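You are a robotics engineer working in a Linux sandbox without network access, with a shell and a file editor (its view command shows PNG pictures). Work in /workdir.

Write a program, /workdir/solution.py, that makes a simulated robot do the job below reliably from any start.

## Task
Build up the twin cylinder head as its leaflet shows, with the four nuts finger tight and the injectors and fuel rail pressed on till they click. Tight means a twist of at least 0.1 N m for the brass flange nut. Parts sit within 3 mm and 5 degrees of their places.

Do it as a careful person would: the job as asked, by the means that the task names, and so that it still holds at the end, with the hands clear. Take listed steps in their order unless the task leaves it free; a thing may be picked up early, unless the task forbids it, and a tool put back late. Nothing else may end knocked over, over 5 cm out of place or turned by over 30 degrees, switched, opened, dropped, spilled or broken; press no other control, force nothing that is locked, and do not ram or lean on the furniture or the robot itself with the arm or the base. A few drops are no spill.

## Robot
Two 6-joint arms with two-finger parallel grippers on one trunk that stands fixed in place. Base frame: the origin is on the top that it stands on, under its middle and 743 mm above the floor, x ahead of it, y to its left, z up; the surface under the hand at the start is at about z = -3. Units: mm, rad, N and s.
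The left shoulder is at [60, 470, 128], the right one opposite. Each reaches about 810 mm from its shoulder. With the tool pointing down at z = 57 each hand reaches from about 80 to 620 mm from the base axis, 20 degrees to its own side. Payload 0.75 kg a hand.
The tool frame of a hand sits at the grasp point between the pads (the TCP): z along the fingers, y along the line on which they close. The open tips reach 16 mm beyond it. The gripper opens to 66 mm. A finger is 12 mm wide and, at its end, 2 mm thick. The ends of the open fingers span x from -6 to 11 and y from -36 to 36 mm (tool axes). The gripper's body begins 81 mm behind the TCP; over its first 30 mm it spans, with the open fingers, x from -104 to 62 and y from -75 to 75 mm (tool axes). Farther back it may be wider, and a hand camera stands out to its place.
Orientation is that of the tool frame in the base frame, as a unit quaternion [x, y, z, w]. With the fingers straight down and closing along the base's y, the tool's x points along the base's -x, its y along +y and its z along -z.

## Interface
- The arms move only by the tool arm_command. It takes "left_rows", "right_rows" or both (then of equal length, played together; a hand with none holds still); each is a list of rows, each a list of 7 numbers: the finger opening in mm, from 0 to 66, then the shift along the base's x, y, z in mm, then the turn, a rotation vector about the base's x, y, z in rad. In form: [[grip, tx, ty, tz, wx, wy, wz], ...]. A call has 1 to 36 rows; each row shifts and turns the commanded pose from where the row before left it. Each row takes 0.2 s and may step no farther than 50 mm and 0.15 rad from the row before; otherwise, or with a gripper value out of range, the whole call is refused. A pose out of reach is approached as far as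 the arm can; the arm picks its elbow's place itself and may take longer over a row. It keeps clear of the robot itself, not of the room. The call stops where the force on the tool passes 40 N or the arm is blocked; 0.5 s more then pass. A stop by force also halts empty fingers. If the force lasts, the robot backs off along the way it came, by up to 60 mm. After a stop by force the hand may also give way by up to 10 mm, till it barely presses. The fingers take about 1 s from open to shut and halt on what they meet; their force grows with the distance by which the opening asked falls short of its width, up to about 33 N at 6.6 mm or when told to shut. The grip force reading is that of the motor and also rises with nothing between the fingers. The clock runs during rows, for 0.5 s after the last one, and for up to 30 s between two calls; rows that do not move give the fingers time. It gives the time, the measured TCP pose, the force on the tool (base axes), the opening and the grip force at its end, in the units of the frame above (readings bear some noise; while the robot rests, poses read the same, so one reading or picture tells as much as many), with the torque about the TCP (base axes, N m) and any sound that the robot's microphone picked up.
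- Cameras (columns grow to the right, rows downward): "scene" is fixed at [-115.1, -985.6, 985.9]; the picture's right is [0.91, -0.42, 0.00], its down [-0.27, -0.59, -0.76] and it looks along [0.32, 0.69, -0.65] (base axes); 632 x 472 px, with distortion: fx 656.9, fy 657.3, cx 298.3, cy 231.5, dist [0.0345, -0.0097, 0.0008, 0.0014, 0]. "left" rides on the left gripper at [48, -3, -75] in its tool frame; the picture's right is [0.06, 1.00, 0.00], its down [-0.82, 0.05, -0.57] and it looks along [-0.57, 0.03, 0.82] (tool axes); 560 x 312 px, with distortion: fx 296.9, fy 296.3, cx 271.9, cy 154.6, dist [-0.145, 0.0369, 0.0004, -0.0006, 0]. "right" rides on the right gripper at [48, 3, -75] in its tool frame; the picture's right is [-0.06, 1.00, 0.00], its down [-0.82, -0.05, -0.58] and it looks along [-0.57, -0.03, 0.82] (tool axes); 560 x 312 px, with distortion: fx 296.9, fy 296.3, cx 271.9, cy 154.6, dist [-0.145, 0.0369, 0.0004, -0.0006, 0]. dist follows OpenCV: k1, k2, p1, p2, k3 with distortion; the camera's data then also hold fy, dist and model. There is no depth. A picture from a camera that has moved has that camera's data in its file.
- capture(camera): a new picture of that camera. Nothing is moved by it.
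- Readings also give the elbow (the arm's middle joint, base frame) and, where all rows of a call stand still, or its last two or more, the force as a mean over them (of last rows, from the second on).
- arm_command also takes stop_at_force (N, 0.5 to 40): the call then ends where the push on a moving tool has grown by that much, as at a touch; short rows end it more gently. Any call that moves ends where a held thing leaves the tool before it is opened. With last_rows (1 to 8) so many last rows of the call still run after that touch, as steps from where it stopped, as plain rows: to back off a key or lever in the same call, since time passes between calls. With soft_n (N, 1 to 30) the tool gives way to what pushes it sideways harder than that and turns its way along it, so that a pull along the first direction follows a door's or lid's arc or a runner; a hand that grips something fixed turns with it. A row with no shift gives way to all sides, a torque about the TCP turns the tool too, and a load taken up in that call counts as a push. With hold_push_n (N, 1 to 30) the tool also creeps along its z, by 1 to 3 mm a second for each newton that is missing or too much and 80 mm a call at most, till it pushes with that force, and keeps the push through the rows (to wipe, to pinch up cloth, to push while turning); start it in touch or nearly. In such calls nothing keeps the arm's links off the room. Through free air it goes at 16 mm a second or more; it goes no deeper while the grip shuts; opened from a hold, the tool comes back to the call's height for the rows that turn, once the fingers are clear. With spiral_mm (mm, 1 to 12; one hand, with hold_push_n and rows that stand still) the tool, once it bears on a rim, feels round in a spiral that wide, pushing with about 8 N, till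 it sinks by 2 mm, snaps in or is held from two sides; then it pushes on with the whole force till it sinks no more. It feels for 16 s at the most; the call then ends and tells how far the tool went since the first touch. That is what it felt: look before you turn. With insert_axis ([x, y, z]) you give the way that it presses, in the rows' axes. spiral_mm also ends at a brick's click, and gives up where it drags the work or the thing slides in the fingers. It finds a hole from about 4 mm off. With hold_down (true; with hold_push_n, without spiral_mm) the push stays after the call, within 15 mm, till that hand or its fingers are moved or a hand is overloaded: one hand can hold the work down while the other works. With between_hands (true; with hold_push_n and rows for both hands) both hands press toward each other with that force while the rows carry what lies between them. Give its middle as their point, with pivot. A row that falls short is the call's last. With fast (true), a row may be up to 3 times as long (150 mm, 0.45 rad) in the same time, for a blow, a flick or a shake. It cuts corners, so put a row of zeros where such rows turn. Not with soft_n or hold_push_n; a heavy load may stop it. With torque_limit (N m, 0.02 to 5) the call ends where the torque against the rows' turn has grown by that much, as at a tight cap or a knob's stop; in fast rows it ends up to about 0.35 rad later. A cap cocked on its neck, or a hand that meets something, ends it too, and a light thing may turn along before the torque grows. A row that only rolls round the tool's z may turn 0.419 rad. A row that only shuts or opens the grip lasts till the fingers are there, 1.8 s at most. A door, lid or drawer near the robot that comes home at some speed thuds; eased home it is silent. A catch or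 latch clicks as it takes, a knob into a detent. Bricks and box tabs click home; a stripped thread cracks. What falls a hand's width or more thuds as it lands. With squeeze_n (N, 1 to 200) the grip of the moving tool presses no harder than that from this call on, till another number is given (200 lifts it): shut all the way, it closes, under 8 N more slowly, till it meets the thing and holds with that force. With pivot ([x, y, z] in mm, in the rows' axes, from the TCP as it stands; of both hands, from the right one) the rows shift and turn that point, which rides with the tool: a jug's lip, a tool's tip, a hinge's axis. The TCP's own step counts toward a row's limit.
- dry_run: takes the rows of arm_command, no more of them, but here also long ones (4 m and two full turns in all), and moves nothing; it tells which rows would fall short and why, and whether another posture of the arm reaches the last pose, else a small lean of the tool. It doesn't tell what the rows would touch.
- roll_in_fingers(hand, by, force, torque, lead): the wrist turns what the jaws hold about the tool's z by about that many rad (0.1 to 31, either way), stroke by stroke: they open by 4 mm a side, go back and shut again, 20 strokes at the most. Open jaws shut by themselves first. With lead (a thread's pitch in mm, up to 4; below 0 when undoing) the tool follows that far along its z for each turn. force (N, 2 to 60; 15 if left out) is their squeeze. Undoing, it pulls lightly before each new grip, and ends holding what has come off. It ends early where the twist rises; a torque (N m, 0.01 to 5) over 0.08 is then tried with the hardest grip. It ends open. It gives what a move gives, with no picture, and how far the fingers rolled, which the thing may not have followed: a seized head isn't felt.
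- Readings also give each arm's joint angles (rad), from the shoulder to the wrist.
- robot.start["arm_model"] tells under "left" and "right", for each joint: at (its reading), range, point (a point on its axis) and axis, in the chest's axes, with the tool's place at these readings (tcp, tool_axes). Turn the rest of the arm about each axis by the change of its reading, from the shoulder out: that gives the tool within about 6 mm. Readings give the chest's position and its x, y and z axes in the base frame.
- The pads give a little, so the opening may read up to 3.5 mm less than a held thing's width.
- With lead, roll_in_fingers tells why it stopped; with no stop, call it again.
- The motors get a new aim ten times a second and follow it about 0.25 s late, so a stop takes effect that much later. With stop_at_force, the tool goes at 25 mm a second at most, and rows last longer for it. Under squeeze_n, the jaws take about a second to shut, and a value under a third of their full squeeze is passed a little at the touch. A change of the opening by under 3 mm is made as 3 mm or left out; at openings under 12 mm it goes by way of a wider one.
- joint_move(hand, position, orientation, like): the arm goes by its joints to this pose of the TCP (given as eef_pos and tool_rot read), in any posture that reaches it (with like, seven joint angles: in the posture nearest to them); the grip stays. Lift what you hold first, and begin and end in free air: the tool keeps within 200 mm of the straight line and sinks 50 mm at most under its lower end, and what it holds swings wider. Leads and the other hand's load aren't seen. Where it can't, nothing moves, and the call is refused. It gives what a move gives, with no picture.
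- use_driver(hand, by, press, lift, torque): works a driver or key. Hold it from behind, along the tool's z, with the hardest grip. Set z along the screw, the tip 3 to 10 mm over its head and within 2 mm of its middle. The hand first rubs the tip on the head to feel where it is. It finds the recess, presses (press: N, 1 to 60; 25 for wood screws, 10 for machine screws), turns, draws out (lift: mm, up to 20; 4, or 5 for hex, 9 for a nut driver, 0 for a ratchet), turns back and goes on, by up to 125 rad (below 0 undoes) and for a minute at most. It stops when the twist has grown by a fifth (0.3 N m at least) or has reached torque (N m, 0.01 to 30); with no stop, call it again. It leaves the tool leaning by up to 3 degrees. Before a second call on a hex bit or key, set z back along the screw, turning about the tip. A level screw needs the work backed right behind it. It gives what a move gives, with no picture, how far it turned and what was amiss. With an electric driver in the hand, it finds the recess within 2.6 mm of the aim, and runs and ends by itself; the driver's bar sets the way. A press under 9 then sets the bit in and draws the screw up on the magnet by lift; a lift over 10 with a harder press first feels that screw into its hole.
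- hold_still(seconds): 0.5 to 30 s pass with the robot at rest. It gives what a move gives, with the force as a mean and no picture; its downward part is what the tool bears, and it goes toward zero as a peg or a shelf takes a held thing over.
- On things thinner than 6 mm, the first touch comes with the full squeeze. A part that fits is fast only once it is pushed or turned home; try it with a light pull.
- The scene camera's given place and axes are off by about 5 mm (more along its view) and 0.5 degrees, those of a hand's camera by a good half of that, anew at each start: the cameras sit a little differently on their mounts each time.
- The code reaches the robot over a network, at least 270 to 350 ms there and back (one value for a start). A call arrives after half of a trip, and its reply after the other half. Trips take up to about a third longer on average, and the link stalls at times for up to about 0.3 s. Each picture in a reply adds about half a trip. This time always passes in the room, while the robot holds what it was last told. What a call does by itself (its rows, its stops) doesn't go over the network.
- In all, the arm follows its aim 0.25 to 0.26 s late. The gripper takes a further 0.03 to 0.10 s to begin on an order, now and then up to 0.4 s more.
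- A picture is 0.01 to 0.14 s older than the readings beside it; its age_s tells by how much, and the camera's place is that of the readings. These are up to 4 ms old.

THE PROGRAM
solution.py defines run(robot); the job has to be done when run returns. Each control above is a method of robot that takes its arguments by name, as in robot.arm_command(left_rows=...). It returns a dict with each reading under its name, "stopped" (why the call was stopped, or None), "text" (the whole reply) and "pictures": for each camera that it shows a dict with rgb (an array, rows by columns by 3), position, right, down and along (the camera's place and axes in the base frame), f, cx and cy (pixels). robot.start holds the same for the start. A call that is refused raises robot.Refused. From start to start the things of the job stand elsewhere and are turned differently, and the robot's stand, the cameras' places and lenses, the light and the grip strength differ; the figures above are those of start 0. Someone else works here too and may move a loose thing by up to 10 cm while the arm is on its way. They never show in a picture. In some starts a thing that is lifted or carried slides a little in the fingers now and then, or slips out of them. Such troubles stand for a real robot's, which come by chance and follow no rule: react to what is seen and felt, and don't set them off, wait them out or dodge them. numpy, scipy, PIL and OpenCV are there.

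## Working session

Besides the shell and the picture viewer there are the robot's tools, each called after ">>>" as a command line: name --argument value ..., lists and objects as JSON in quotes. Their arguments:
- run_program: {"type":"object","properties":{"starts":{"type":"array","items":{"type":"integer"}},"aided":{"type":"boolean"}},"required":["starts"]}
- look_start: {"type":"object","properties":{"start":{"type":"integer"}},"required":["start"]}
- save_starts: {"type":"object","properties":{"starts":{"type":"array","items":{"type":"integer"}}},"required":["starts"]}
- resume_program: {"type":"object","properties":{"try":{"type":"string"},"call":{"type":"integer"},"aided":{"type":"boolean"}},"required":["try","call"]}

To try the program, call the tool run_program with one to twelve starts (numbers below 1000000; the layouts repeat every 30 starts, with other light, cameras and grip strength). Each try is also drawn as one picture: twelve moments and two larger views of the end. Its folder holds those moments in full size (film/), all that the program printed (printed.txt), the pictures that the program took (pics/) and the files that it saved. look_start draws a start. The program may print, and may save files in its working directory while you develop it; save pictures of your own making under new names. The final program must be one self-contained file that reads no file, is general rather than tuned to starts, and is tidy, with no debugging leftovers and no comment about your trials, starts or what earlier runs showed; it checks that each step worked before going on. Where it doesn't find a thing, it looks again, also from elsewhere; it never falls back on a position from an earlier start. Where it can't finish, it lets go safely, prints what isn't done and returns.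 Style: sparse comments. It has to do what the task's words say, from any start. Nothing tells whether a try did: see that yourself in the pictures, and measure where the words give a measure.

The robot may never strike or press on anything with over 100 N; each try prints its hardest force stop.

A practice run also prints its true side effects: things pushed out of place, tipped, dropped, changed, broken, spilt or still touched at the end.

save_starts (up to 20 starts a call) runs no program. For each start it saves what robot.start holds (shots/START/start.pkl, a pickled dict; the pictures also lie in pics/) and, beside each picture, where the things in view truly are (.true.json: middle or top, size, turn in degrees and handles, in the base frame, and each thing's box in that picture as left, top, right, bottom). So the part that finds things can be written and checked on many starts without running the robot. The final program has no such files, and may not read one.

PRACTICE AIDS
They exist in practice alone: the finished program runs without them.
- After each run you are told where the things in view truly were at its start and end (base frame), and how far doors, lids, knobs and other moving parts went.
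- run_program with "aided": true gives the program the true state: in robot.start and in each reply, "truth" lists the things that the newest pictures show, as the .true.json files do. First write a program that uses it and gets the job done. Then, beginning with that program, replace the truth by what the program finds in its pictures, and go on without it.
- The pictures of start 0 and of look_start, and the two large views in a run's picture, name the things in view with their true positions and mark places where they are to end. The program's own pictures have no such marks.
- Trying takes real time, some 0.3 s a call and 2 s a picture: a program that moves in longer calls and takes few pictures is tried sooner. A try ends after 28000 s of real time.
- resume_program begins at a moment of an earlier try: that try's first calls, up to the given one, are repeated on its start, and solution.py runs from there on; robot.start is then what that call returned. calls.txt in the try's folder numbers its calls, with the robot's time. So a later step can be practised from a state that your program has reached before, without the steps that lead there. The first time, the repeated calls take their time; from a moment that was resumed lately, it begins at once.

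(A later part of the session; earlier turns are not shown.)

>>> run_program --starts '[189,190,191,192,193,194,195,196]' --aided true

```text
start 189: the program ran to its end; ended at 1774 s after 920 calls; force stops 2, the hardest at 40 N; side effects: none; picture: runs/046_start189/film.png
truly, at the start (base frame, mm): shimmed tappet middle [189.0, -60.0, 12.0], turned -46.0 degrees; shimmed tappet middle [509.0, 60.0, 12.0], turned -19.0 degrees; shimmed tappet middle [182.0, 22.0, 12.0], turned -47.0 degrees; shimmed tappet middle [420.0, 209.0, 12.0], turned -6.0 degrees; camshaft middle [382.0, 113.0, 37.0], turned -173.0 degrees; cam bearing cap middle [487.0, -542.0, 8.0], turned 139.0 degrees; cam bearing cap middle [492.0, -289.0, 8.0], turned -21.0 degrees; brass flange nut middle [525.0, -443.0, 5.0], turned 59.0 degrees; brass flange nut middle [565.0, -281.0, 5.0], turned -84.0 degrees; brass flange nut middle [468.0, -400.0, 5.0], turned 126.0 degrees; brass flange nut middle [331.0, -283.0, 5.0], turned -177.0 degrees; port injector middle [519.0, -161.0, 8.0], turned 30.0 degrees; port injector middle [358.0, -432.0, 8.0], turned -97.0 degrees; fuel rail middle [241.0, -286.0, 9.0], turned -33.0 degrees; firing order chart middle [583.0, 635.0, 136.0], turned -83.0 degrees; long lead boot middle [289.0, 366.0, 9.0], turned 7.0 degrees
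truly, at the end (base frame, mm): shimmed tappet middle [371.0, -135.0, 74.0], turned 115.0 degrees; shimmed tappet middle [362.0, -58.0, 74.0], turned -31.0 degrees; shimmed tappet middle [375.0, -171.0, 74.0], turned -6.0 degrees; shimmed tappet middle [366.0, -94.0, 74.0], turned -30.0 degrees; camshaft middle [366.0, -95.0, 103.0], turned -83.0 degrees; cam bearing cap middle [358.0, -25.0, 113.0], turned -83.0 degrees; cam bearing cap middle [379.0, -205.0, 113.0], turned -83.0 degrees; brass flange nut middle [380.0, -22.0, 128.0], turned -42.0 degrees; brass flange nut middle [356.0, -207.0, 128.0], turned -46.0 degrees; brass flange nut middle [336.0, -27.0, 128.0], turned -89.0 degrees; brass flange nut middle [401.0, -202.0, 128.0], turned 121.0 degrees; port injector middle [296.0, -162.0, 59.0], turned -84.0 degrees; port injector middle [288.0, -85.0, 59.0], turned -85.0 degrees; fuel rail middle [296.0, -123.0, 94.0], turned 97.0 degrees; long lead boot middle [289.0, 366.0, 9.0], turned 7.0 degrees; long lead boot middle [248.0, 354.0, 9.0], turned 7.0 degrees
The cylinder head is built up.

start 190: the program ran to its end; ended at 1686 s after 865 calls; force stops 0; side effects: none; picture: runs/046_start190/film.png
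truly, at the start (base frame, mm): shimmed tappet middle [199.0, 30.0, 7.0], turned -163.0 degrees; shimmed tappet middle [318.0, 236.0, 7.0], turned 168.0 degrees; shimmed tappet middle [196.0, 134.0, 7.0], turned -96.0 degrees; shimmed tappet middle [412.0, 311.0, 7.0], turned -163.0 degrees; camshaft middle [355.0, 111.0, 32.0], turned -174.0 degrees; cam bearing cap middle [220.0, -557.0, 4.0], turned 154.0 degrees; cam bearing cap middle [476.0, -45.0, 4.0], turned 22.0 degrees; brass flange nut middle [505.0, -294.0, 1.0], turned -22.0 degrees; brass flange nut middle [311.0, -276.0, 1.0], turned 80.0 degrees; brass flange nut middle [645.0, -333.0, 1.0], turned -167.0 degrees; brass flange nut middle [347.0, -467.0, 1.0], turned -142.0 degrees; port injector middle [438.0, -558.0, 4.0], turned -145.0 degrees; port injector middle [484.0, -423.0, 4.0], turned 11.0 degrees; fuel rail middle [467.0, -189.0, 5.0], turned -106.0 degrees; cylinder head leaflet middle [650.0, -70.0, 136.0], turned -85.0 degrees; long lead boot middle [263.0, 364.0, 5.0], turned 6.0 degrees
truly, at the end (base frame, mm): shimmed tappet middle [338.0, -97.0, 68.0], turned 39.0 degrees; shimmed tappet middle [343.0, -137.0, 68.0], turned 98.0 degrees; shimmed tappet middle [334.0, -62.0, 68.0], turned -67.0 degrees; camshaft middle [338.0, -98.0, 96.0], turned -84.0 degrees; cam bearing cap middle [331.0, -30.0, 105.0], turned 98.0 degrees; cam bearing cap middle [350.0, -205.0, 105.0], turned -84.0 degrees; brass flange nut middle [352.0, -27.0, 120.0], turned 22.0 degrees; brass flange nut middle [329.0, -207.0, 120.0], turned -39.0 degrees; brass flange nut middle [371.0, -202.0, 120.0], turned -174.0 degrees; brass flange nut middle [309.0, -32.0, 120.0], turned 157.0 degrees; fuel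 rail middle [270.0, -125.0, 87.0], turned 97.0 degrees; long lead boot middle [263.0, 364.0, 5.0], turned 6.0 degrees; long lead boot middle [222.0, 352.0, 5.0], turned 6.0 degrees; long lead boot middle [180.0, 355.0, 5.0], turned 6.0 degrees; long lead boot middle [139.0, 342.0, 5.0], turned 6.0 degrees; firing order chart middle [558.0, 632.0, 124.0], turned -84.0 degrees
The cylinder head is built up.

start 191: the program ran to its end; ended at 1747 s after 855 calls; force stops 0; side effects: none; picture: runs/046_start191/film.png
truly, at the start (base frame, mm): shimmed tappet middle [252.0, 204.0, 4.0], turned -168.0 degrees; shimmed tappet middle [187.0, 102.0, 4.0], turned -51.0 degrees; shimmed tappet middle [486.0, -5.0, 4.0], turned 81.0 degrees; shimmed tappet middle [513.0, -63.0, 4.0], turned 45.0 degrees; camshaft middle [385.0, 102.0, 31.0], turned -177.0 degrees; cam bearing cap middle [555.0, -443.0, 0.0], turned 109.0 degrees; cam bearing cap middle [480.0, -187.0, 0.0], turned -11.0 degrees; brass flange nut middle [348.0, -587.0, -3.0], turned -178.0 degrees; brass flange nut middle [484.0, -118.0, -3.0], turned 44.0 degrees; brass flange nut middle [475.0, -269.0, -3.0], turned -64.0 degrees; brass flange nut middle [167.0, -185.0, -3.0], turned 131.0 degrees; port injector middle [540.0, -171.0, 0.0], turned -97.0 degrees; port injector middle [454.0, -516.0, 0.0], turned -49.0 degrees; fuel rail middle [327.0, -406.0, 1.0], turned -174.0 degrees; firing order chart middle [613.0, 612.0, 124.0], turned -87.0 degrees
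truly, at the end (base frame, mm): shimmed tappet middle [354.0, -64.0, 71.0], turned -160.0 degrees; shimmed tappet middle [362.0, -186.0, 71.0], turned 149.0 degrees; shimmed tappet middle [357.0, -103.0, 71.0], turned 72.0 degrees; shimmed tappet middle [359.0, -146.0, 71.0], turned -83.0 degrees; camshaft middle [357.0, -104.0, 102.0], turned -87.0 degrees; cam bearing cap middle [353.0, -28.0, 112.0], turned -86.0 degrees; cam bearing cap middle [364.0, -222.0, 112.0], turned 93.0 degrees; brass flange nut middle [329.0, -29.0, 128.0], turned -78.0 degrees; brass flange nut middle [388.0, -220.0, 128.0], turned 130.0 degrees; brass flange nut middle [340.0, -223.0, 128.0], turned 174.0 degrees; brass flange nut middle [376.0, -26.0, 128.0], turned -83.0 degrees; port injector middle [279.0, -171.0, 55.0], turned -88.0 degrees; port injector middle [274.0, -88.0, 55.0], turned -87.0 degrees; fuel rail middle [281.0, -130.0, 92.0], turned 94.0 degrees; long lead boot middle [304.0, 360.0, 0.0], turned 3.0 degrees; long lead boot middle [263.0, 349.0, 0.0], turned 3.0 degrees
The cylinder head is built up.

start 192: the program ran to its end; ended at 1758 s after 916 calls; force stops 0; side effects: none; picture: runs/046_start192/film.png
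truly, at the start (base frame, mm): shimmed tappet middle [319.0, 312.0, 8.0], turned -44.0 degrees; shimmed tappet middle [246.0, 346.0, 8.0], turned 11.0 degrees; shimmed tappet middle [476.0, -27.0, 8.0], turned 12.0 degrees; shimmed tappet middle [131.0, 144.0, 8.0], turned -149.0 degrees; camshaft middle [534.0, 342.0, 18.0], turned -87.0 degrees; cam bearing cap middle [258.0, -281.0, 4.0], turned 126.0 degrees; cam bearing cap middle [465.0, -139.0, 4.0], turned 168.0 degrees; brass flange nut middle [442.0, 93.0, 1.0], turned -28.0 degrees; brass flange nut middle [569.0, -381.0, 1.0], turned -136.0 degrees; brass flange nut middle [173.0, 23.0, 1.0], turned 61.0 degrees; brass flange nut middle [331.0, -339.0, 1.0], turned 148.0 degrees; port injector middle [571.0, -312.0, 4.0], turned 120.0 degrees; port injector middle [394.0, -371.0, 4.0], turned 3.0 degrees; fuel rail middle [409.0, -202.0, 5.0], turned 75.0 degrees; cylinder head leaflet middle [638.0, -17.0, 117.0], turned -93.0 degrees; long lead boot middle [293.0, 478.0, 4.0], turned -2.0 degrees
truly, at the end (base frame, mm): shimmed tappet middle [342.0, -25.0, 74.0], turned -7.0 degrees; shimmed tappet middle [343.0, 18.0, 74.0], turned 95.0 degrees; shimmed tappet middle [345.0, 57.0, 74.0], turned 4.0 degrees; shimmed tappet middle [341.0, -64.0, 74.0], turned 53.0 degrees; camshaft middle [343.0, 16.0, 105.0], turned -92.0 degrees; cam bearing cap middle [346.0, 93.0, 115.0], turned 88.0 degrees; cam bearing cap middle [340.0, -100.0, 115.0], turned -92.0 degrees; brass flange nut middle [363.0, -101.0, 131.0], turned -160.0 degrees; brass flange nut middle [316.0, -99.0, 131.0], turned -62.0 degrees; brass flange nut middle [322.0, 94.0, 131.0], turned 45.0 degrees; brass flange nut middle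 [370.0, 92.0, 131.0], turned 38.0 degrees; port injector middle [260.0, -42.0, 58.0], turned -92.0 degrees; port injector middle [263.0, 41.0, 58.0], turned -93.0 degrees; fuel rail middle [266.0, -1.0, 95.0], turned 88.0 degrees; long lead boot middle [335.0, 484.0, 4.0], turned -2.0 degrees; long lead boot middle [293.0, 478.0, 4.0], turned -2.0 degrees
The cylinder head is built up.

start 193: the program ran to its end; ended at 1725 s after 862 calls; force stops 0; side effects: none; picture: runs/046_start193/film.png
truly, at the start (base frame, mm): shimmed tappet middle [202.0, 210.0, 4.0], turned -49.0 degrees; shimmed tappet middle [87.0, -78.0, 4.0], turned 64.0 degrees; shimmed tappet middle [191.0, 85.0, 4.0], turned -151.0 degrees; shimmed tappet middle [163.0, 28.0, 4.0], turned 30.0 degrees; camshaft middle [474.0, 125.0, 13.0], turned 91.0 degrees; cam bearing cap middle [450.0, -293.0, 0.0], turned 136.0 degrees; cam bearing cap middle [226.0, -298.0, 0.0], turned -80.0 degrees; brass flange nut middle [508.0, -436.0, -3.0], turned -91.0 degrees; brass flange nut middle [221.0, -411.0, -3.0], turned -111.0 degrees; brass flange nut middle [155.0, -86.0, -3.0], turned -33.0 degrees; brass flange nut middle [353.0, -378.0, -3.0], turned 132.0 degrees; port injector middle [114.0, -314.0, 0.0], turned 117.0 degrees; port injector middle [210.0, -215.0, 0.0], turned -19.0 degrees; fuel rail middle [388.0, -498.0, 1.0], turned -92.0 degrees; long lead boot middle [264.0, 328.0, 2.0], turned 0.0 degrees; long lead boot middle [306.0, 336.0, 2.0], turned 0.0 degrees
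truly, at the end (base frame, mm): shimmed tappet middle [326.0, -97.0, 64.0], turned 78.0 degrees; shimmed tappet middle [325.0, -171.0, 64.0], turned -176.0 degrees; shimmed tappet middle [326.0, -132.0, 64.0], turned -117.0 degrees; shimmed tappet middle [325.0, -206.0, 64.0], turned 123.0 degrees; camshaft middle [326.0, -132.0, 92.0], turned -90.0 degrees; cam bearing cap middle [325.0, -239.0, 101.0], turned 90.0 degrees; cam bearing cap middle [327.0, -64.0, 101.0], turned 90.0 degrees; brass flange nut middle [305.0, -64.0, 116.0], turned -8.0 degrees; brass flange nut middle [346.0, -239.0, 116.0], turned -96.0 degrees; brass flange nut middle [347.0, -64.0, 116.0], turned -140.0 degrees; brass flange nut middle [303.0, -239.0, 116.0], turned 159.0 degrees; port injector middle [252.0, -114.0, 49.0], turned -93.0 degrees; port injector middle [251.0, -188.0, 49.0], turned -88.0 degrees; fuel rail middle [256.0, -151.0, 83.0], turned 89.0 degrees; long lead boot middle [306.0, 336.0, 2.0], turned 0.0 degrees; long lead boot middle [264.0, 328.0, 2.0], turned 0.0 degrees
The cylinder head is built up.

start 194: the program ran to its end; ended at 1608 s after 799 calls; force stops 0; side effects: none; picture: runs/046_start194/film.png
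truly, at the start (base frame, mm): shimmed tappet middle [279.0, 239.0, 11.0], turned 121.0 degrees; shimmed tappet middle [293.0, 173.0, 11.0], turned -74.0 degrees; shimmed tappet middle [466.0, -15.0, 11.0], turned 69.0 degrees; shimmed tappet middle [451.0, -119.0, 11.0], turned -167.0 degrees; camshaft middle [292.0, 37.0, 21.0], turned 0.0 degrees; cam bearing cap middle [132.0, -230.0, 8.0], turned 109.0 degrees; cam bearing cap middle [484.0, -253.0, 8.0], turned 38.0 degrees; brass flange nut middle [520.0, -368.0, 5.0], turned -44.0 degrees; brass flange nut middle [246.0, -402.0, 5.0], turned 135.0 degrees; brass flange nut middle [543.0, -460.0, 5.0], turned -59.0 degrees; brass flange nut middle [285.0, -483.0, 5.0], turned 155.0 degrees; port injector middle [508.0, -170.0, 8.0], turned -175.0 degrees; port injector middle [363.0, -365.0, 8.0], turned 51.0 degrees; fuel rail middle [284.0, -590.0, 9.0], turned 55.0 degrees; long lead boot middle [303.0, 358.0, 9.0], turned 2.0 degrees; firing order chart middle [617.0, 602.0, 124.0], turned -88.0 degrees
truly, at the end (base frame, mm): shimmed tappet middle [340.0, -71.0, 74.0], turned 141.0 degrees; shimmed tappet middle [342.0, -108.0, 74.0], turned 170.0 degrees; shimmed tappet middle [343.0, -148.0, 74.0], turned -74.0 degrees; shimmed tappet middle [344.0, -184.0, 74.0], turned -37.0 degrees; camshaft middle [342.0, -108.0, 103.0], turned -88.0 degrees; cam bearing cap middle [340.0, -37.0, 112.0], turned 92.0 degrees; cam bearing cap middle [345.0, -218.0, 112.0], turned -87.0 degrees; brass flange nut middle [368.0, -218.0, 128.0], turned 146.0 degrees; brass flange nut middle [323.0, -219.0, 128.0], turned -79.0 degrees; brass flange nut middle [317.0, -38.0, 128.0], turned 109.0 degrees; brass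 flange nut middle [362.0, -36.0, 128.0], turned 104.0 degrees; port injector middle [267.0, -169.0, 59.0], turned -87.0 degrees; port injector middle [265.0, -92.0, 59.0], turned -89.0 degrees; fuel rail middle [270.0, -130.0, 94.0], turned 92.0 degrees; long lead boot middle [303.0, 358.0, 9.0], turned 2.0 degrees; long lead boot middle [261.0, 349.0, 9.0], turned 2.0 degrees
The cylinder head is built up.

start 195: the program ran to its end; ended at 1568 s after 833 calls; force stops 0; side effects: none; picture: runs/046_start195/film.png
truly, at the start (base frame, mm): shimmed tappet middle [394.0, 216.0, 6.0], turned 155.0 degrees; shimmed tappet middle [198.0, -109.0, 6.0], turned -97.0 degrees; shimmed tappet middle [363.0, 274.0, 6.0], turned 147.0 degrees; shimmed tappet middle [474.0, -58.0, 6.0], turned -10.0 degrees; camshaft middle [298.0, 38.0, 19.0], turned -156.0 degrees; cam bearing cap middle [421.0, -348.0, 2.0], turned -137.0 degrees; cam bearing cap middle [451.0, -507.0, 2.0], turned -173.0 degrees; brass flange nut middle [193.0, -461.0, -1.0], turned -105.0 degrees; brass flange nut middle [278.0, -362.0, -1.0], turned -26.0 degrees; brass flange nut middle [200.0, -410.0, -1.0], turned 98.0 degrees; brass flange nut middle [461.0, -213.0, -1.0], turned 86.0 degrees; port injector middle [528.0, -485.0, 2.0], turned 64.0 degrees; port injector middle [473.0, -147.0, 2.0], turned -78.0 degrees; fuel rail middle [548.0, -249.0, 3.0], turned -97.0 degrees; firing order chart middle [602.0, 602.0, 125.0], turned -86.0 degrees; long lead boot middle [296.0, 347.0, 3.0], turned 4.0 degrees
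truly, at the end (base frame, mm): shimmed tappet middle [350.0, -79.0, 70.0], turned 37.0 degrees; shimmed tappet middle [358.0, -196.0, 70.0], turned -118.0 degrees; shimmed tappet middle [353.0, -117.0, 70.0], turned -83.0 degrees; shimmed tappet middle [356.0, -158.0, 70.0], turned 128.0 degrees; camshaft middle [353.0, -117.0, 100.0], turned -86.0 degrees; cam bearing cap middle [347.0, -44.0, 110.0], turned -87.0 degrees; cam bearing cap middle [361.0, -230.0, 110.0], turned -87.0 degrees; brass flange nut middle [384.0, -229.0, 125.0], turned -119.0 degrees; brass flange nut middle [325.0, -46.0, 125.0], turned -148.0 degrees; brass flange nut middle [338.0, -232.0, 125.0], turned 75.0 degrees; brass flange nut middle [371.0, -43.0, 125.0], turned 123.0 degrees; port injector middle [273.0, -103.0, 55.0], turned -87.0 degrees; port injector middle [278.0, -182.0, 55.0], turned -88.0 degrees; fuel rail middle [280.0, -143.0, 90.0], turned 94.0 degrees; long lead boot middle [296.0, 347.0, 3.0], turned 4.0 degrees; long lead boot middle [255.0, 336.0, 3.0], turned 4.0 degrees
The cylinder head is built up.

start 196: the program ran to its end; ended at 1572 s after 817 calls; force stops 0; side effects: none; picture: runs/046_start196/film.png
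truly, at the start (base frame, mm): shimmed tappet middle [551.0, 373.0, 13.0], turned 18.0 degrees; shimmed tappet middle [521.0, 112.0, 13.0], turned -112.0 degrees; shimmed tappet middle [403.0, 399.0, 13.0], turned 3.0 degrees; camshaft middle [410.0, 270.0, 41.0], turned 179.0 degrees; cam bearing cap middle [401.0, -117.0, 9.0], turned -78.0 degrees; cam bearing cap middle [381.0, -215.0, 9.0], turned 163.0 degrees; brass flange nut middle [609.0, -202.0, 6.0], turned -77.0 degrees; brass flange nut middle [160.0, -213.0, 6.0], turned 163.0 degrees; brass flange nut middle [246.0, -256.0, 6.0], turned -99.0 degrees; brass flange nut middle [204.0, 65.0, 6.0], turned 31.0 degrees; port injector middle [77.0, -62.0, 9.0], turned 98.0 degrees; port injector middle [96.0, -283.0, 9.0], turned -177.0 degrees; fuel rail middle [432.0, -388.0, 10.0], turned 17.0 degrees; cylinder head leaflet middle [672.0, 89.0, 136.0], turned -94.0 degrees
truly, at the end (base frame, mm): shimmed tappet middle [365.0, -16.0, 81.0], turned 121.0 degrees; shimmed tappet middle [366.0, 24.0, 81.0], turned 12.0 degrees; shimmed tappet middle [367.0, 109.0, 81.0], turned 32.0 degrees; shimmed tappet middle [367.0, 69.0, 81.0], turned 146.0 degrees; camshaft middle [367.0, 68.0, 113.0], turned -91.0 degrees; cam bearing cap middle [364.0, -53.0, 123.0], turned 90.0 degrees; cam bearing cap middle [368.0, 146.0, 123.0], turned -90.0 degrees; brass flange nut middle [389.0, -54.0, 140.0], turned -85.0 degrees; brass flange nut middle [340.0, -53.0, 140.0], turned -71.0 degrees; brass flange nut middle [392.0, 145.0, 140.0], turned -121.0 degrees; brass flange nut middle [344.0, 146.0, 140.0], turned 123.0 degrees; port injector middle [283.0, 90.0, 65.0], turned -92.0 degrees; port injector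 middle [282.0, 5.0, 65.0], turned -90.0 degrees; fuel rail middle [287.0, 47.0, 103.0], turned 89.0 degrees; long lead boot middle [307.0, 526.0, 9.0], turned -1.0 degrees; long lead boot middle [349.0, 533.0, 9.0], turned -1.0 degrees
The cylinder head is built up.
```

```bash
cd /workdir && python3 dev/sm.py 046 | cut -c1-220; rm -rf /tmp/src_046; cp -r src /tmp/src_046; mkdir -p bak; cp -r src bak/src_046
```

```text
046_start189 [370.3 -114.2 76.8 6.8 96.2] pics 27 missing [0, 0, 0, 0, 0, 0]
 82 tap: R0g0 m.44/z2/r0(0) | 109 tap: R0g0 m.48/z2/r1(0) | 133 tap: L8g0s R0g0 162!   7 (right ) held thing left tool  e.74/0(0) seek0 R0g0 m.35/z2/r1(0) | 206 tap: L11g2s R0g0 ~ m.47/z1/r1(0) | 251 cam: L8g41s R0g41 R1
046_start190 [343.3 -111.2 70.0 6.6 93.4] pics 27 missing [0, 0, 0, 0, 0, 0]
 80 tap: R0g0 m.47/z1/r1(0) | 101 tap: R5g2 m.45/z0/r0(0) | 130 tap: L8g0s R0g0 m.56/z1/r0(0) | 175 tap: L8g0s R0g0 m.53/z1/r0(0) | 216 cam: L8g41s 227!   6 (left ) held thing left tool [227 pick : it slipped out of the 
046_start191 [354.6 -127.1 72.2 3.3 103.3] pics 27 missing [0, 0, 0, 0, 0, 0]
 82 tap: R1g3 m.49/z1/r1(0) | 105 tap: R3g2 ~ m.43/z1/r1(0) | 130 tap: R3g5 m.41/z1/r1(0) | 157 tap: R6g7 171!   8 (right ) held thing left tool, heard thud  e.90/0(0) seek0 R4g7 m.42/z1/r1(0) | 215 cam: L9g39s R0g41 R1g
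046_start192 [343.3 2.7 76.5 -0.7 102.2] pics 29 missing [0, 0, 0, 0, 0, 0]
 82 tap: R2g5 m.35/z2/r1(0) | 111 tap: L1g2 m.52/z1/r1(0) | 138 tap: L0g0 m.44/z2/r1(0) | 161 tap: R3g5 m.66/z0/r1(0) | 190 cam: L1g36 m.55/z-0/r1(1) | 222 cap: R8g20s L0g20 m.56/z-0/r0(0) | 264 cap: R2g20 m.59/z-0/r1(0)
046_start193 [326.1 -152.9 65.8 -0.4 92.6] pics 25 missing [0, 0, 0, 0, 0, 0]
 80 tap: R0g0 m.53/z1/r0(0) | 106 tap: R0g0 m.57/z1/r0(0) | 133 tap: R0g1 m.48/z1/r1(0) | 164 tap: L7g0s R0g0 m.53/z1/r1(0) | 208 cam: L12g45s R3g49 R2g45 m.56/z-0/r1(1) | 267 cap: R1g20 m.54/z-1/r1(0) | 290 cap: R1g20 m
046_start194 [336.5 -129.1 75.4 1.7 96.2] pics 26 missing [0, 0, 0, 0, 0, 0]
 80 tap: R0g0 m.61/z1/r1(0) | 105 tap: R2g3 ~ m.34/z2/r0(0) | 134 tap: L7g0s R0g0 m.50/z2/r0(0) | 178 tap: L7g0s R0g0 m.50/z1/r1(0) | 220 cam: R12g34 m.54/z-0/r0(0) | 253 cap: R0g20 m.52/z-0/r1(0) | 278 cap: R1g20 m.67/z
046_start195 [357.5 -138.5 72.6 4.1 98.9] pics 26 missing [0, 0, 0, 0, 0, 0]
 80 tap: R0g0 m.43/z2/r0(0) | 101 tap: R1g2 m.28/z1/r0(0) | 130 tap: L7g4 ~ m.56/z1/r1(0) | 160 tap: L8g0s [162 spot : gone] e.86/0(0) seek0 L10g0s e.80/0(0) R3g0 m.42/z1/r1(0) | 223 cam: L12g36s L12g34s R0g41 R0g40 m.44
046_start196 [372.6 43.7 82.9 -1.7 105.4] pics 29 missing [0, 0, 0, 0, 0, 0]
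 82 tap: L1g2 ~ m.50/z2/r1(0) | 106 tap: L0g1 ~ m.41/z2/r1(0) | 134 tap: L0g0 m.37/z2/r1(0) | 157 tap: L3g2 m.28/z1/r1(0) | 183 cam: L1g38 m.48/z-0/r0(0) | 216 cap: R8g20s L0g20 ~ m.51/z-0/r1(0) | 263 cap: R11g35 m.43/z-
```

```bash
cd /workdir && cat src/h_job.py
```

```text
# ---------------------------------------------------------------- the job

# Heading, reach and lean of the looks over the bench; roll, lean and sway of the looks at the head.
LOOKOUTS = [(1.2, 560, .55), (0.8, 570, .6), (0.35, 570, .6), (-0.1, 560, .55), (-0.3, 400, .55), (0.25, 400, .55),
            (0.8, 400, .55), (1.33, 400, .55), (1.45, 290, .4), (0.65, 290, .4), (-0.15, 290, .4)]
HEAD_VIEWS = [(2.5, .6, 0), (1.4, .3, -.3), (1.4, .7, .3), (0, .5, 0), (0, -.1, .3), (0, .1, -.3), (-1.4, .2, .2),
              (-1.4, .7, -.2)]
CLOSE_VIEWS = grid(both(0, 0.9, 1.8, 2.7), (0, 0.25, 0.5), (HOVER, 70, 85))  # roll, lean and distance
NUDGES = np.vstack([np.zeros((2, 3)), ring(1.3, 4)])
STROKE, PITCH, FINGER_TIGHT = 5 * np.pi / 3, 1.25, 0.2
CLICK_FORCES = (10, 15, 19, 23, 26, 29, 32)


class Job:
    def __init__(self, robot):
        self.robot = robot
        self.arms = [Arm(robot, hand) for hand in SIDE]
        self.arm = self.arms[1]  # the one at work; the other is parked
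        self.head = Head()
        self.kinds, self.parts, self.phantoms, self.cradled = [], [], [], []
        self.survey = self.room = None
        self.failures = []  # the moves that went wrong at the present seat
        self.held = self.sag = None  # in the tool's frame: the part in hand, and where down was when it was taken

    # -------- getting about

    def park(self):
        self.travel(self.arm.posture(self.arm.around(0.2, 280, 330), 0, 0.2), OPEN)

    def use(self, arm):
        if arm is not self.arm:
            self.park()
            self.arm = arm

    def travel(self, goal, grip=None, part=None):
        """Swing to a pose by the shortest way that keeps clear of things."""
        arm, kin = self.arm, self.arm.kin
        q = arm.solve(goal) if alike(arm.pose, goal, 50, 0.5) else kin.solve(goal)
        path = arm.swing([q])
        if self.room:
            load = finger_points(max(arm.gap, grip or 0))
            if part:
                load = np.vstack([load, apply(self.held, part.kind.shape.corners[::3])])
            ways = [arm.swing([kin.raised(arm.q, height, reach), kin.raised(q, height, reach), q], 0.7 if part else 1)
                    for height, reach in itertools.product((0, 130, 180, 230, 300), (600, 420))]
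            poses = [np.array([kin.read_pose(q + kin.error[kin.joint_rows]) for q in [arm.q] + way]) for way in ways]
            costs = [len(way) + self.room.way_cost(way, load) for way in poses]
            path = ways[np.argmin(np.add(costs, [max(map(kin.hemmed, way)) for way in ways]))]
        arm.follow(path, grip)

    # -------- finding things

    def view_head(self):
        arm, pictures = self.arm, []
        for roll, lean, sway in HEAD_VIEWS:
            for extra in np.arange(0, 0.8, 0.1):
                posture = arm.posture(self.head.at(-10)[:3, 3], roll, lean + extra, sway)
                views = [arm.view(posture, distance, 0.42) for distance in range(170, 400, 10)]
                view = next((view for view in views if view[2, 3] > 190), None)
                if view is not None and arm.kin.strain(view) < np.inf and abs(arm.kin.solve(view)[5] - roll) < 1.5:
                    self.travel(view)
                    pictures.append(arm.look())
                    if self.head.observe(pictures[-1], search=True):
                        self.head.adjust()
                    break
        return pictures

    def explore(self):
        """Look over the bench with both hands, calibrate the arms on the head and find the parts."""
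        head, seen = self.head, []
        for arm, lookouts in zip(self.arms, (LOOKOUTS, LOOKOUTS[::-1])):
            self.use(arm)
            pictures = [Picture(self.robot.start["pictures"][arm.hand], arm.kin)]
            for heading, reach, lean in lookouts:
                self.travel(arm.posture(arm.around(heading, reach, 330), 2.85, lean))
                pictures.append(arm.look())
            spots = grid(np.arange(100, 520, 15), np.arange(-500, 320, 15), [0])
            arm.kin.mat = np.median(np.vstack([sample(p.smooth, p.project(spots))[p.sees(spots)] for p in pictures]), 0)
            head.tips[arm.kin] = pictures[0], finger_tips(pictures)
            for heading, reach, roll in itertools.product((0.9, 1.2), (520, 430), (2.0, 0.0)):
                if any([head.observe(picture, search=True) for picture in pictures]):
                    break
                self.travel(arm.posture(arm.around(heading, reach, 290), roll, 0.45))
                pictures.append(arm.look())
            if head.state is None:
                raise Setback("the cylinder head wasn't found")
            head.adjust(4)
            self.travel(arm.posture(arm.around(1.0, 400, 330), 2.85, 0.3))
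            pictures += self.view_head()
            self.travel(arm.posture(arm.around(1.0, 400, 330), -1, 0.3))
            seen += pictures
            head.recheck(seen)
        self.survey = Survey(head, seen)
        self.kinds = [kind(head.size) for kind in (Tappet, Camshaft, Cap, Nut, Injector, Rail)]
        for kind in self.kinds:
            for pose in self.likely(kind, self.survey.find(kind, kind.rests[:kind.usual_rests]), kind.enough):
                self.parts.append(Part(kind, pose))
        self.cradled = solids_of(part for part in self.parts if part.middle[2] > head.bench + 30)
        self.map_room()

    def map_room(self):
        self.room = Room(self.survey, self.parts, [arm.kin.shoulder for arm in self.arms])

    def missing(self, kind):
        return len(kind.seats) - sum(part.kind is kind for part in self.parts)

    def likely(self, kind, found, enough):
        """The poses of the best finds that aren't known parts, for as long as any part is missing."""
        def belief(fit):
            return fit[0] * 0.7 ** sum(norm(apply(fit[1], kind.shape.middle) - spot) < 15 for spot in self.phantoms)

        for fit in sorted(found, key=belief, reverse=True):
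            apart = all(norm(apply(fit[1], kind.shape.middle) - part.middle) > 15 for part in self.parts)
            if self.missing(kind) and belief(fit) > enough and apart:
                yield fit[1]

    def adopt(self, kind, found):
        """Take those finds for the missing parts that a close look bears out; True once none is missing."""
        for pose in itertools.islice(self.likely(kind, found, 0.6 * kind.enough), self.missing(kind) + 1):
            self.parts.append(Part(kind, pose, True))
                self.examine(self.parts[-1])
        return not self.missing(kind)

    def seek(self, kind, near):
        """Look for missing parts from where the spot is best seen, then from everywhere else."""
        spots = np.r_[near[:2], self.head.bench] + np.vstack([ring(radius, 8) for radius in (20, 60, 100)])
        lookouts, wanted = [p for p in self.survey.pictures if p.tool[2, 3] > 250], np.ones(len(spots))
        pictures, changes = [], []
        for count in 4, 5, len(lookouts) - 9:
            batch = []
            for _ in range(count):
                batch.append(max(lookouts, key=lambda p: wanted @ p.sees(spots)))
                lookouts.remove(batch[-1])
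                wanted *= 1 - 0.6 * batch[-1].sees(spots)
            self.room.update(self.parts)
            for arm in sorted(self.arms, key=lambda arm: arm is not self.arm):
                for lookout in (p for p in self.survey.pictures if p in batch and p.kin is arm.kin):
                    self.use(arm)
                    self.travel(lookout.tool, OPEN)
                    pictures.append(arm.look().without(solids_of(self.parts)))
                    changes.append(pictures[-1].without(self.cradled).changes(lookout, self.head.bench + 20))
            survey = Survey(self.head, changes)
            if self.adopt(kind, survey.find(kind, kind.rests)) or self.adopt(kind, survey.find_tumbled(kind)):
                return
        survey = Survey(self.head, pictures)
        survey.on_mat &= grow(self.room.fixed, 10) < self.head.bench + 10
        self.adopt(kind, survey.find(kind, kind.rests))

    def look_at(self, part, other=None):
        """A close picture of a part; if there is another one, by the same hand and from well aside of that."""
        top, options = np.r_[part.middle[:2], apply(part.pose, part.kind.shape.corners)[:, 2].max()], []
        self.room.update(self.parts)
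        for arm in [self.arm] if other else self.arms:
            views = np.array([arm.posture(top, roll, lean) @ shift(z=-back) for roll, lean, back in CLOSE_VIEWS])
            eyes = scatter(views, arm.kin.mount[None, :3, 3])[:, 0]
            costs = arm.kin.strain(views) + self.room.air_costs(views, finger_points(arm.gap)) + norm(eyes - top) / 20
            costs += 10 * unit(eyes - top) @ unit(other.eye - top) if other else arm is not self.arm
            costs -= [2 * self.survey.unhidden(top + ring(10, 12), eye).sum() for eye in eyes]
            options += [(-cost - arm.kin.hemmed(arm.kin.solve(view, 1)), arm, view)
                        for cost, view in zip(costs, views) if cost < np.inf]
        if not options:
            self.lose(part)
        _, arm, view = best_of(options)
        self.use(arm)
        self.travel(view)
        return arm.look()

    def examine(self, part):
        """See how a part lies that has fallen or toppled."""
        first, known = self.look_at(part), solids_of(other for other in self.parts if other is not part)
        pictures = [picture.without(known) for picture in (first, self.look_at(part, first))]
        score, pose = locate_fallen(part.kind, pictures, part.pose, self.head.bench)
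        middle = apply(pose, part.kind.shape.middle)
        if score < part.kind.enough_close or middle[2] < self.room.fixed[cells(middle)] - 6:
            self.lose(part)
        part.pose, part.examined = pose, True

    def lose(self, part, why="it wasn't where it should be"):
        self.parts.remove(part)
        self.phantoms.append(part.middle)
        raise Gone(why)

    def spot(self, part, reach):
        """Measure a lying part from where the hand is."""
        kind = part.kind
        round_ = kind.symmetry > 6 and abs(part.pose[2, 2]) > 0.9
        yaws = [0] if round_ else np.array(both(0, 3, 6) if reach > 8 else both(0, 1.5)) / kind.shape.radius
        pictures = [self.arm.look()]
        score, pose = locate(kind, pictures, [part.turned(yaw) for yaw in yaws], reach)
        if score < kind.enough_close * (1 if reach > 8 and not part.examined else 0.5):
            self.lose(part)
        part.pose = kind.polish(pictures, pose if part.examined else kind.orient(pictures, pose))

    # -------- picking up and putting down

    def feel(self, part):
        """See how the part sits in the fingers by now."""
        if self.arm.gap < 6:
            raise Slip("it slipped out of the fingers")
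        picture = self.arm.look()
        part.pose = locate_held(part.kind.shape, picture, picture.tool @ self.held, self.sag)
        self.held = inv(picture.tool) @ part.pose

    def check_hold(self, part, grip, overlap):
        self.feel(part)
        slide = between(np.eye(4), self.held @ grip.pose)
        if slide[2] > overlap or norm(slide[:3]) > 12 or norm(slide[3:]) > 0.4:
            raise Setback("it slid too far in the fingers")

    def grasp(self, part, tool, grip):
        arm, kind = self.arm, part.kind
        arm.set_grip(0)
        part.examined = False
        # The fingers bring it into line between them; along them it stays as it lay.
        offset = (inv(arm.pose) @ tool)[:3, 3] * [1, 0, 1]
        picture = arm.look()
        pose = locate_gripped(kind.shape, picture, picture.tool @ shift(*offset) @ inv(grip.pose))
        square = -4 < arm.gap - grip.width < 2.5 and likeness(kind.shape, [picture], pose) > 0.12
        if not square or (grip.shallow and offset[2] > 2):
            arm.set_grip(grip.width + 2 * PLAY)
            raise Setback("the fingers didn't close on it squarely")
        part.pose = kind.polish([picture], pose)
        self.held, self.sag = inv(picture.tool) @ part.pose, -picture.tool[2, :3]
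        arm.bear(kind.weight)

    def pick(self, part, move):
        """Take the part up; False if it lies so much otherwise than thought that the move needs planning again."""
        arm, planned = self.arm, move.source @ move.grip.pose @ shift(y=move.approach.aside)
        hand = inv(part.pose) @ planned
        self.travel(planned @ shift(z=-HOVER), move.grip.width + 30)
        self.spot(part, 16)
        if not alike(planned, part.pose @ hand, 5, 0.15):
            return False
        arm.glide(part.pose @ hand @ shift(z=-NEAR), grip=move.grip.width + 2 * move.approach.play)
        self.spot(part, 4)
        if not alike(planned, part.pose @ hand, 12, 0.5):
            return False
        tool = part.pose @ hand
        arm.settle(tool @ shift(z=-NEAR), 1.5, 3)
        ready = tool @ shift(z=-2.5 * move.grip.shallow)
        for short in 1.5, 0, -1:
            arm.glide(ready @ shift(z=-short), 8, free=False)
            if norm(between(arm.pose, ready)[:3]) < 5:
                break
        else:
            raise Setback("the fingers didn't get round it")
        arm.settle(ready, 0.8, 1 + move.grip.shallow)
        if move.grip.shallow:
            arm.glide(tool @ shift(z=0.7), 2, free=False)
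        self.grasp(part, tool, move.grip)
        lifted = arm.kin.lifted(arm.pose)
        for _ in range(4):
            arm.glide(lifted, 8)
            if arm.pose[2, 3] > lifted[2, 3] - 8:
                return True
        raise Setback("it couldn't be lifted")

    def bring(self, part, move, target, rise):
        """Carry the part to over a target and see that it still sits well in the fingers."""
        part.clicks = sum(arm.clicks for arm in self.arms)
        if part.kind.weight:
            self.check_hold(part, move.grip, 2.5 if move.grip.shallow else 12)
        self.travel(shift(z=rise + 25) @ target @ inv(self.held), part=part)
        self.check_hold(part, move.grip, 12)

    def sink(self, part, target, rise):
        """Work the part down from rise over a target, a little at a time; False where it stays caught."""
        def offset():
            return apply(arm.pose @ self.held - target, part.kind.shape.middle)

        arm, height, stalls, caught = self.arm, rise + 1, 0, False
        while stalls < 2:
            base = target @ inv(self.held) if height > rise - 4 else shift(z=-height) @ arm.pose
            wanted = max(height - (4 if caught else 7), -1 - 2 * stalls)
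            arm.glide(shift(z=wanted) @ base, 3, free=False)
            caught = offset()[2] > max(wanted + 2.5, 3)
            if caught and offset()[2] > part.kind.stir_above:
                arm.stir(*np.multiply(part.kind.stir, 1 + 0.4 * stalls))
            if offset()[2] < 3:
                self.feel(part)
            last, height = height, offset()[2]
            if norm(offset()[:2]) > 5:
                return False
            if height < 3:
                return True
            stalls += height > last - 1.5
        if isinstance(part.kind, Rail):
            # Its cups bind on the injectors unless it is free to find its own way.
            arm.set_grip(arm.gap + 5)
            arm.glide(target @ inv(self.held), 3, free=False)
            if offset()[2] < 4.5:
                return True
            arm.set_grip(0)
        return False

    def lower(self, part, move):
        """Set the part into its place on the head; where it catches, try again a little beside."""
        arm, rise = self.arm, part.kind.entry - part.kind.release
        self.bring(part, move, move.target, rise)
        for nudge in [NUDGES[0], *np.roll(NUDGES[1:], -len(self.failures), 0)][:part.kind.tries]:
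            goal = shift(*nudge) @ move.target @ inv(self.held)
            arm.glide(shift(z=rise + 5) @ goal, 10)
            arm.settle(shift(z=rise + 4) @ goal, 0.5, 2)
            if self.sink(part, shift(*nudge) @ move.target, rise):
                part.pose = move.target
                return
            arm.glide(shift(z=rise + 6) @ goal, 6, free=False)
            self.feel(part)
        raise Setback("it wouldn't go into its place")

    def let_go(self, play):
        arm = self.arm
        self.held = None
        if arm.payload:
            arm.bear(0)
            arm.relax()
        arm.set_grip(arm.gap + 2 * play + 1.5)
        arm.glide(arm.pose @ shift(z=-NEAR), 8)
        away = [shift(z=up) @ arm.pose @ shift(z=NEAR - HOVER + up) for up in (0, 15, HOVER - NEAR)]
        arm.glide(next((pose for pose in away if arm.kin.strain(pose) < np.inf), away[0]), grip=arm.grip + 16)

    def put_down(self, part, target):
        self.arm.glide(shift(z=4) @ target @ inv(self.held), 10)
        self.arm.glide(target @ inv(self.held), 2, free=False)
        part.pose = target
        self.let_go(part.kind.play)
        if part.fallen:
            self.examine(part)

    def hover(self, tools, grip):
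        """Go to over whichever of these tool poses an arm reaches best, and return that one."""
        tools = np.array(tools)
        costs = np.array([arm.kin.strain(tools) + (arm is not self.arm) for arm in self.arms])
        a, t = np.unravel_index(costs.argmin(), costs.shape)
        self.use(self.arms[a])
        self.travel(tools[t] @ shift(z=-40), grip)
        return tools[t]

    def inspect(self, part, seat, leniency=1):
        """See that a part which was let go over its seat sits in it."""
        kind, middle = part.kind, shift(*part.kind.shape.middle)
        twin = min(seat @ kind.twins, key=lambda twin: norm(between(twin, part.pose)[3:]))
        first = self.arm.look()
        score, part.pose = locate_seated(kind, [first, self.look_at(part, first)], twin)
        miss, part.seat = between(twin @ middle, part.pose @ middle), None
        if score < kind.enough_seated:
            self.lose(part)
        if norm(miss[:3]) > 4.5 or norm(miss[3:5 if kind.symmetry > 2 else 6]) > kind.askew * leniency:
            raise Setback("it doesn't sit right")
        part.seat = seat

    # -------- clicking home

    def clicked(self, part):
        return sum(arm.clicks for arm in self.arms) > part.clicks

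    def press_till_click(self, part):
        for force in CLICK_FORCES:
            if self.clicked(part) or self.arm.press(-force * EZ):
                break
        self.arm.relax()

    def fingertips_on(self, kind, seat):
        """Poses of the shut hand on the top of a seated part."""
        top = seat @ shift(z=kind.shape.corners[:, 2].max() + kind.release)
        return [top @ turn(2, yaw) @ DOWN @ shift(-TIP_X, 0, -TIP_Z) for yaw in both(QUARTER)]

    def click_home(self, part):
        for _ in range(2):
            if self.clicked(part):
                return
            tool = self.hover(self.fingertips_on(part.kind, part.seat), 0)
            arm = self.arm
            arm.glide(shift(z=7) @ tool)
            arm.settle(shift(z=6) @ tool, 1, 2)
            arm.glide(shift(z=-3) @ tool, 3, free=False)
            self.press_till_click(part)
            arm.glide(arm.pose @ shift(z=-NEAR), 8, free=False)
            arm.glide(arm.pose @ shift(z=NEAR - HOVER), grip=45)
            self.inspect(part, part.seat)
        if not self.clicked(part):
            part.seat = None
            raise Setback("it didn't click")

    # -------- nuts

    def over_stud(self, seat, arm):
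        """Poses of a nut on the tip of its stud with the wrist wound back, upright or leaned a little for reach."""
        point = seat[:3, 3] + self.head.size * Nut.entry * EZ
        return [arm.posture(point, -arm.kin.side * STROKE / 2, lean) @ DOWN for lean in (0, 0.025, 0.05, 0.075)]

    def stud_top(self, kind, seat):
        tops = np.array(self.over_stud(seat, self.arm))
        return tops[np.argmin(self.arm.kin.strain(shift(z=6) @ tops @ kind.grips[0].pose) + np.arange(len(tops)))]

    def start_nut(self, part, move, seat):
        """Set the nut on its stud and turn it till a light pull shows that the thread has taken."""
        arm, top = self.arm, self.stud_top(part.kind, seat)
        self.bring(part, move, top @ DOWN @ shift(*-self.held[:3, 3]) @ self.held, 0)
        for nudge in NUDGES:
            goal = top @ DOWN
            goal[:3, 3] += nudge - goal[:3, :3] @ self.held[:3, 3]
            arm.glide(shift(z=5) @ goal, 10)
            arm.settle(shift(z=4) @ goal, 0.5, 2)
            arm.glide(shift(z=-2) @ goal, 2, free=False)
            if not arm.twist(STROKE, 1.0, torque_limit=FINGER_TIGHT):
                low = arm.pose[2, 3]
                for _ in range(2):
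                    arm.press(5 * EZ)
                if arm.pose[2, 3] < low + 2:
                    arm.relax()
                    part.seat, self.held = seat, None
                    return
                arm.glide(shift(z=8) @ arm.pose)
            arm.twist(arm.kin.side * (arm.kin.solve(goal)[5] - arm.aim[5]))
            self.feel(part)
        raise Setback("the thread didn't take")

    def sight_nut(self, part):
        """See how far down its stud the nut is, and how it is turned."""
        kind = part.kind
        poses = [part.seat @ shift(z=z) @ turn(2, yaw)
                 for z in np.arange(0, kind.entry + 1, 2) for yaw in np.arange(6) * np.pi / 18]
        score, part.pose = locate(kind, [self.arm.look()], poses, 1.5, (0.6, 0.6, 1.5, 0.01, 0.01, 0.1))
        if score < kind.enough:
            self.lose(part)

    def run_down(self, part):
        """Turn a started nut, stroke by stroke, till it is finger tight twice over."""
        arm, grip, top, tight = self.arm, part.kind.grips[0], self.stud_top(part.kind, part.seat), 0
        for _ in range(16):
            arm.set_grip(grip.width + 2 * PLAY)
            if tight:
                arm.glide(shift(z=14) @ arm.pose)
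            arm.twist(-STROKE / 2 - arm.kin.side * arm.q[5])
            self.sight_nut(part)
            yaw = (between(top, part.pose)[5] + 0.8) % (np.pi / 3) - 0.8
            # Spinning needs the nut on the wrist's axis; tightening needs it in the middle of the pads.
            tool = top @ turn(2, yaw)
            tool[:3, 3] = part.pose[:3, 3]
            tool = tool @ grip.pose @ shift(-TIP_X * tight)
            if arm.pose[2, 3] > tool[2, 3] + 8:
                arm.glide(shift(z=11) @ tool)
                arm.glide(shift(z=1) @ tool, 6, free=False)
            arm.settle(tool, 0.8, 1.0)
            arm.set_grip(0)
            try:
                angle = 1.5 if tight else STROKE / 2 - arm.kin.side * arm.q[5]
                feed = PITCH * self.head.size * angle / (2 * np.pi)
                stopped = arm.twist(angle, feed, 0.1 if tight else 0.41, torque_limit=FINGER_TIGHT) or ""
                tight = tight + 1 if "torque" in stopped else int(bool(stopped))
            except Slip:
                tight = 1
            if tight == 2 and part.pose[2, 3] < part.seat[2, 3] + 3:
                return self.let_go(part.kind.play)
            tight = min(tight, 1)
        if part.pose[2, 3] > top[2, 3] - 2:
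            part.seat = None
        raise Setback("it didn't come tight")

    # -------- step by step

    def choose(self, kind, seat):
        """The loose part that is best brought to a seat, and its next move."""
        goals, perches = [shift(z=kind.release) @ seat], []
        if isinstance(kind, Nut):
            goals = [top for arm in self.arms for top in self.over_stud(seat, arm)]
        if isinstance(kind, Injector):
            perches = [goals[0] @ turn(2, yaw) for yaw in np.arange(1, 24) * np.pi / 12]
        options = []
        for part in self.parts:
            if part.kind is kind and part.seat is None:
                self.room.update([other for other in self.parts if other is not part])
                move = self.room.plan(self.arms, part, goals, perches, self.failures)
                at_seat = norm(part.middle - apply(seat, kind.shape.middle)) < 30
                options.append((move.cost + (move.arm is not self.arm) - 1000 * at_seat, len(options), part, move))
        if not options:
            raise Setback("it wasn't found")
        cost, _, part, move = min(options)
        if cost == np.inf:
            self.lose(part, "it is out of reach")
        return part, move

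    def carry(self, part, move, seat):
        """Make one move with a part: to its seat, or to where it can be gripped anew."""
        self.room.update(self.parts)
        self.use(move.arm)
        if not self.pick(part, move):
            return
        self.room.update([other for other in self.parts if other is not part])
        if norm(move.target[:2, 3] - seat[:2, 3]) > 1:
            self.bring(part, move, move.target, 0)
            self.put_down(part, move.target)
        elif isinstance(part.kind, Nut):
            self.start_nut(part, move, seat)
        else:
            self.lower(part, move)
            if isinstance(part.kind, Injector) and move.seats:
                self.press_till_click(part)
            if isinstance(part.kind, Camshaft):
                self.arm.press(-8 * EZ)  # let go on a bearing's flank, it would roll
            self.let_go(part.kind.play)
            if move.seats:
                self.inspect(part, seat, 1 + len(self.failures) // 3)

    def fasten(self, part):
        self.room.update(self.parts)
        if isinstance(part.kind, Nut):
            self.run_down(part)
        if isinstance(part.kind, (Injector, Rail)):
            self.click_home(part)
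        part.done = True

    def recover(self, part, move, seat, slipped):
        """Put back what is still in hand, get clear, and see whether what fell has gone into its seat."""
        arm = self.arm
        arm.relax()
        if self.held is None:
            return self.let_go(part.kind.play)
        if not slipped:
            arm.glide(shift(z=25) @ arm.pose, 8, free=False)
            self.travel(arm.kin.lifted(move.source @ inv(self.held)), part=part)
            return self.put_down(part, move.source)
        part.pose = arm.pose @ self.held
        self.let_go(part.kind.play)
        if norm(part.pose[:2, 3] - seat[:2, 3]) < 15:
            self.hover(self.fingertips_on(part.kind, seat), 45)
            part.seat = seat
            if not isinstance(part.kind, Nut):
                self.inspect(part, seat)
        elif norm(part.pose[:3, 3] - move.source[:3, 3]) < 50:
            part.pose = move.source
        else:
            self.parts.remove(part)

    def install(self, kind, seat):
        """Fill one seat, starting over after a setback."""
        near, troubles, self.failures = seat[:3, 3], ["it kept moving"], []
        for _ in range(40):
            part, move = next((part for part in self.parts if np.array_equal(part.seat, seat)), None), None
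            try:
                if not part:
                    if self.missing(kind):
                        self.seek(kind, near)
                    part, move = self.choose(kind, seat)
                    self.carry(part, move, seat)
                if part.seat is not None:
                    return self.fasten(part)
            except Setback as setback:
                near, slipped = self.arm.pose[:3, 3], isinstance(setback, Slip)
                troubles.append(setback)
                if move and not slipped:
                    self.failures.append(move)
                for _ in range(3 if part else 0):
                    try:
                        self.recover(part, move, seat, slipped)
                    except Setback as further:
                        slipped = isinstance(further, Slip)
                    if self.held is None:
                        break
                if len(troubles) > 12 or self.held is not None:
                    break
        raise Setback(f"{kind.name}: {troubles[-1]}")

    def build(self):
        self.explore()
        for kind in self.kinds:
            # The seats farthest from where the parts lie come first, so that no hand reaches over a fitted one.
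            side = sum(part.middle[1] for part in self.parts if part.kind is kind)
            for seat in sorted(kind.seats, key=lambda seat: side * seat[1, 3]):
                self.install(kind, self.head.pose @ seat)

    def retire(self):
        """Set down whatever is still in hand, and get out of the way."""
        arm, height = self.arm, np.inf
        if self.held is not None:
            arm.relax()
            while arm.pose[2, 3] < height - 4:
                height = arm.pose[2, 3]
                arm.glide(shift(z=-10) @ arm.pose, 3, free=False)
            self.let_go(PLAY)
        self.park()

    def undone(self):
        counts = [(kind, sum(part.kind is kind and part.done for part in self.parts)) for kind in self.kinds]
        return [f"{len(kind.seats) - done} x {kind.name}" for kind, done in counts if done < len(kind.seats)]


def run(robot):
    job = Job(robot)
    try:
        job.build()
        print("The cylinder head is built up.")
    except Exception as trouble:
        print(f"Stopped ({trouble}). Not fitted: {', '.join(job.undone()) or 'all parts'}.")
    with contextlib.suppress(Setback, robot.Refused):
        job.retire()
```

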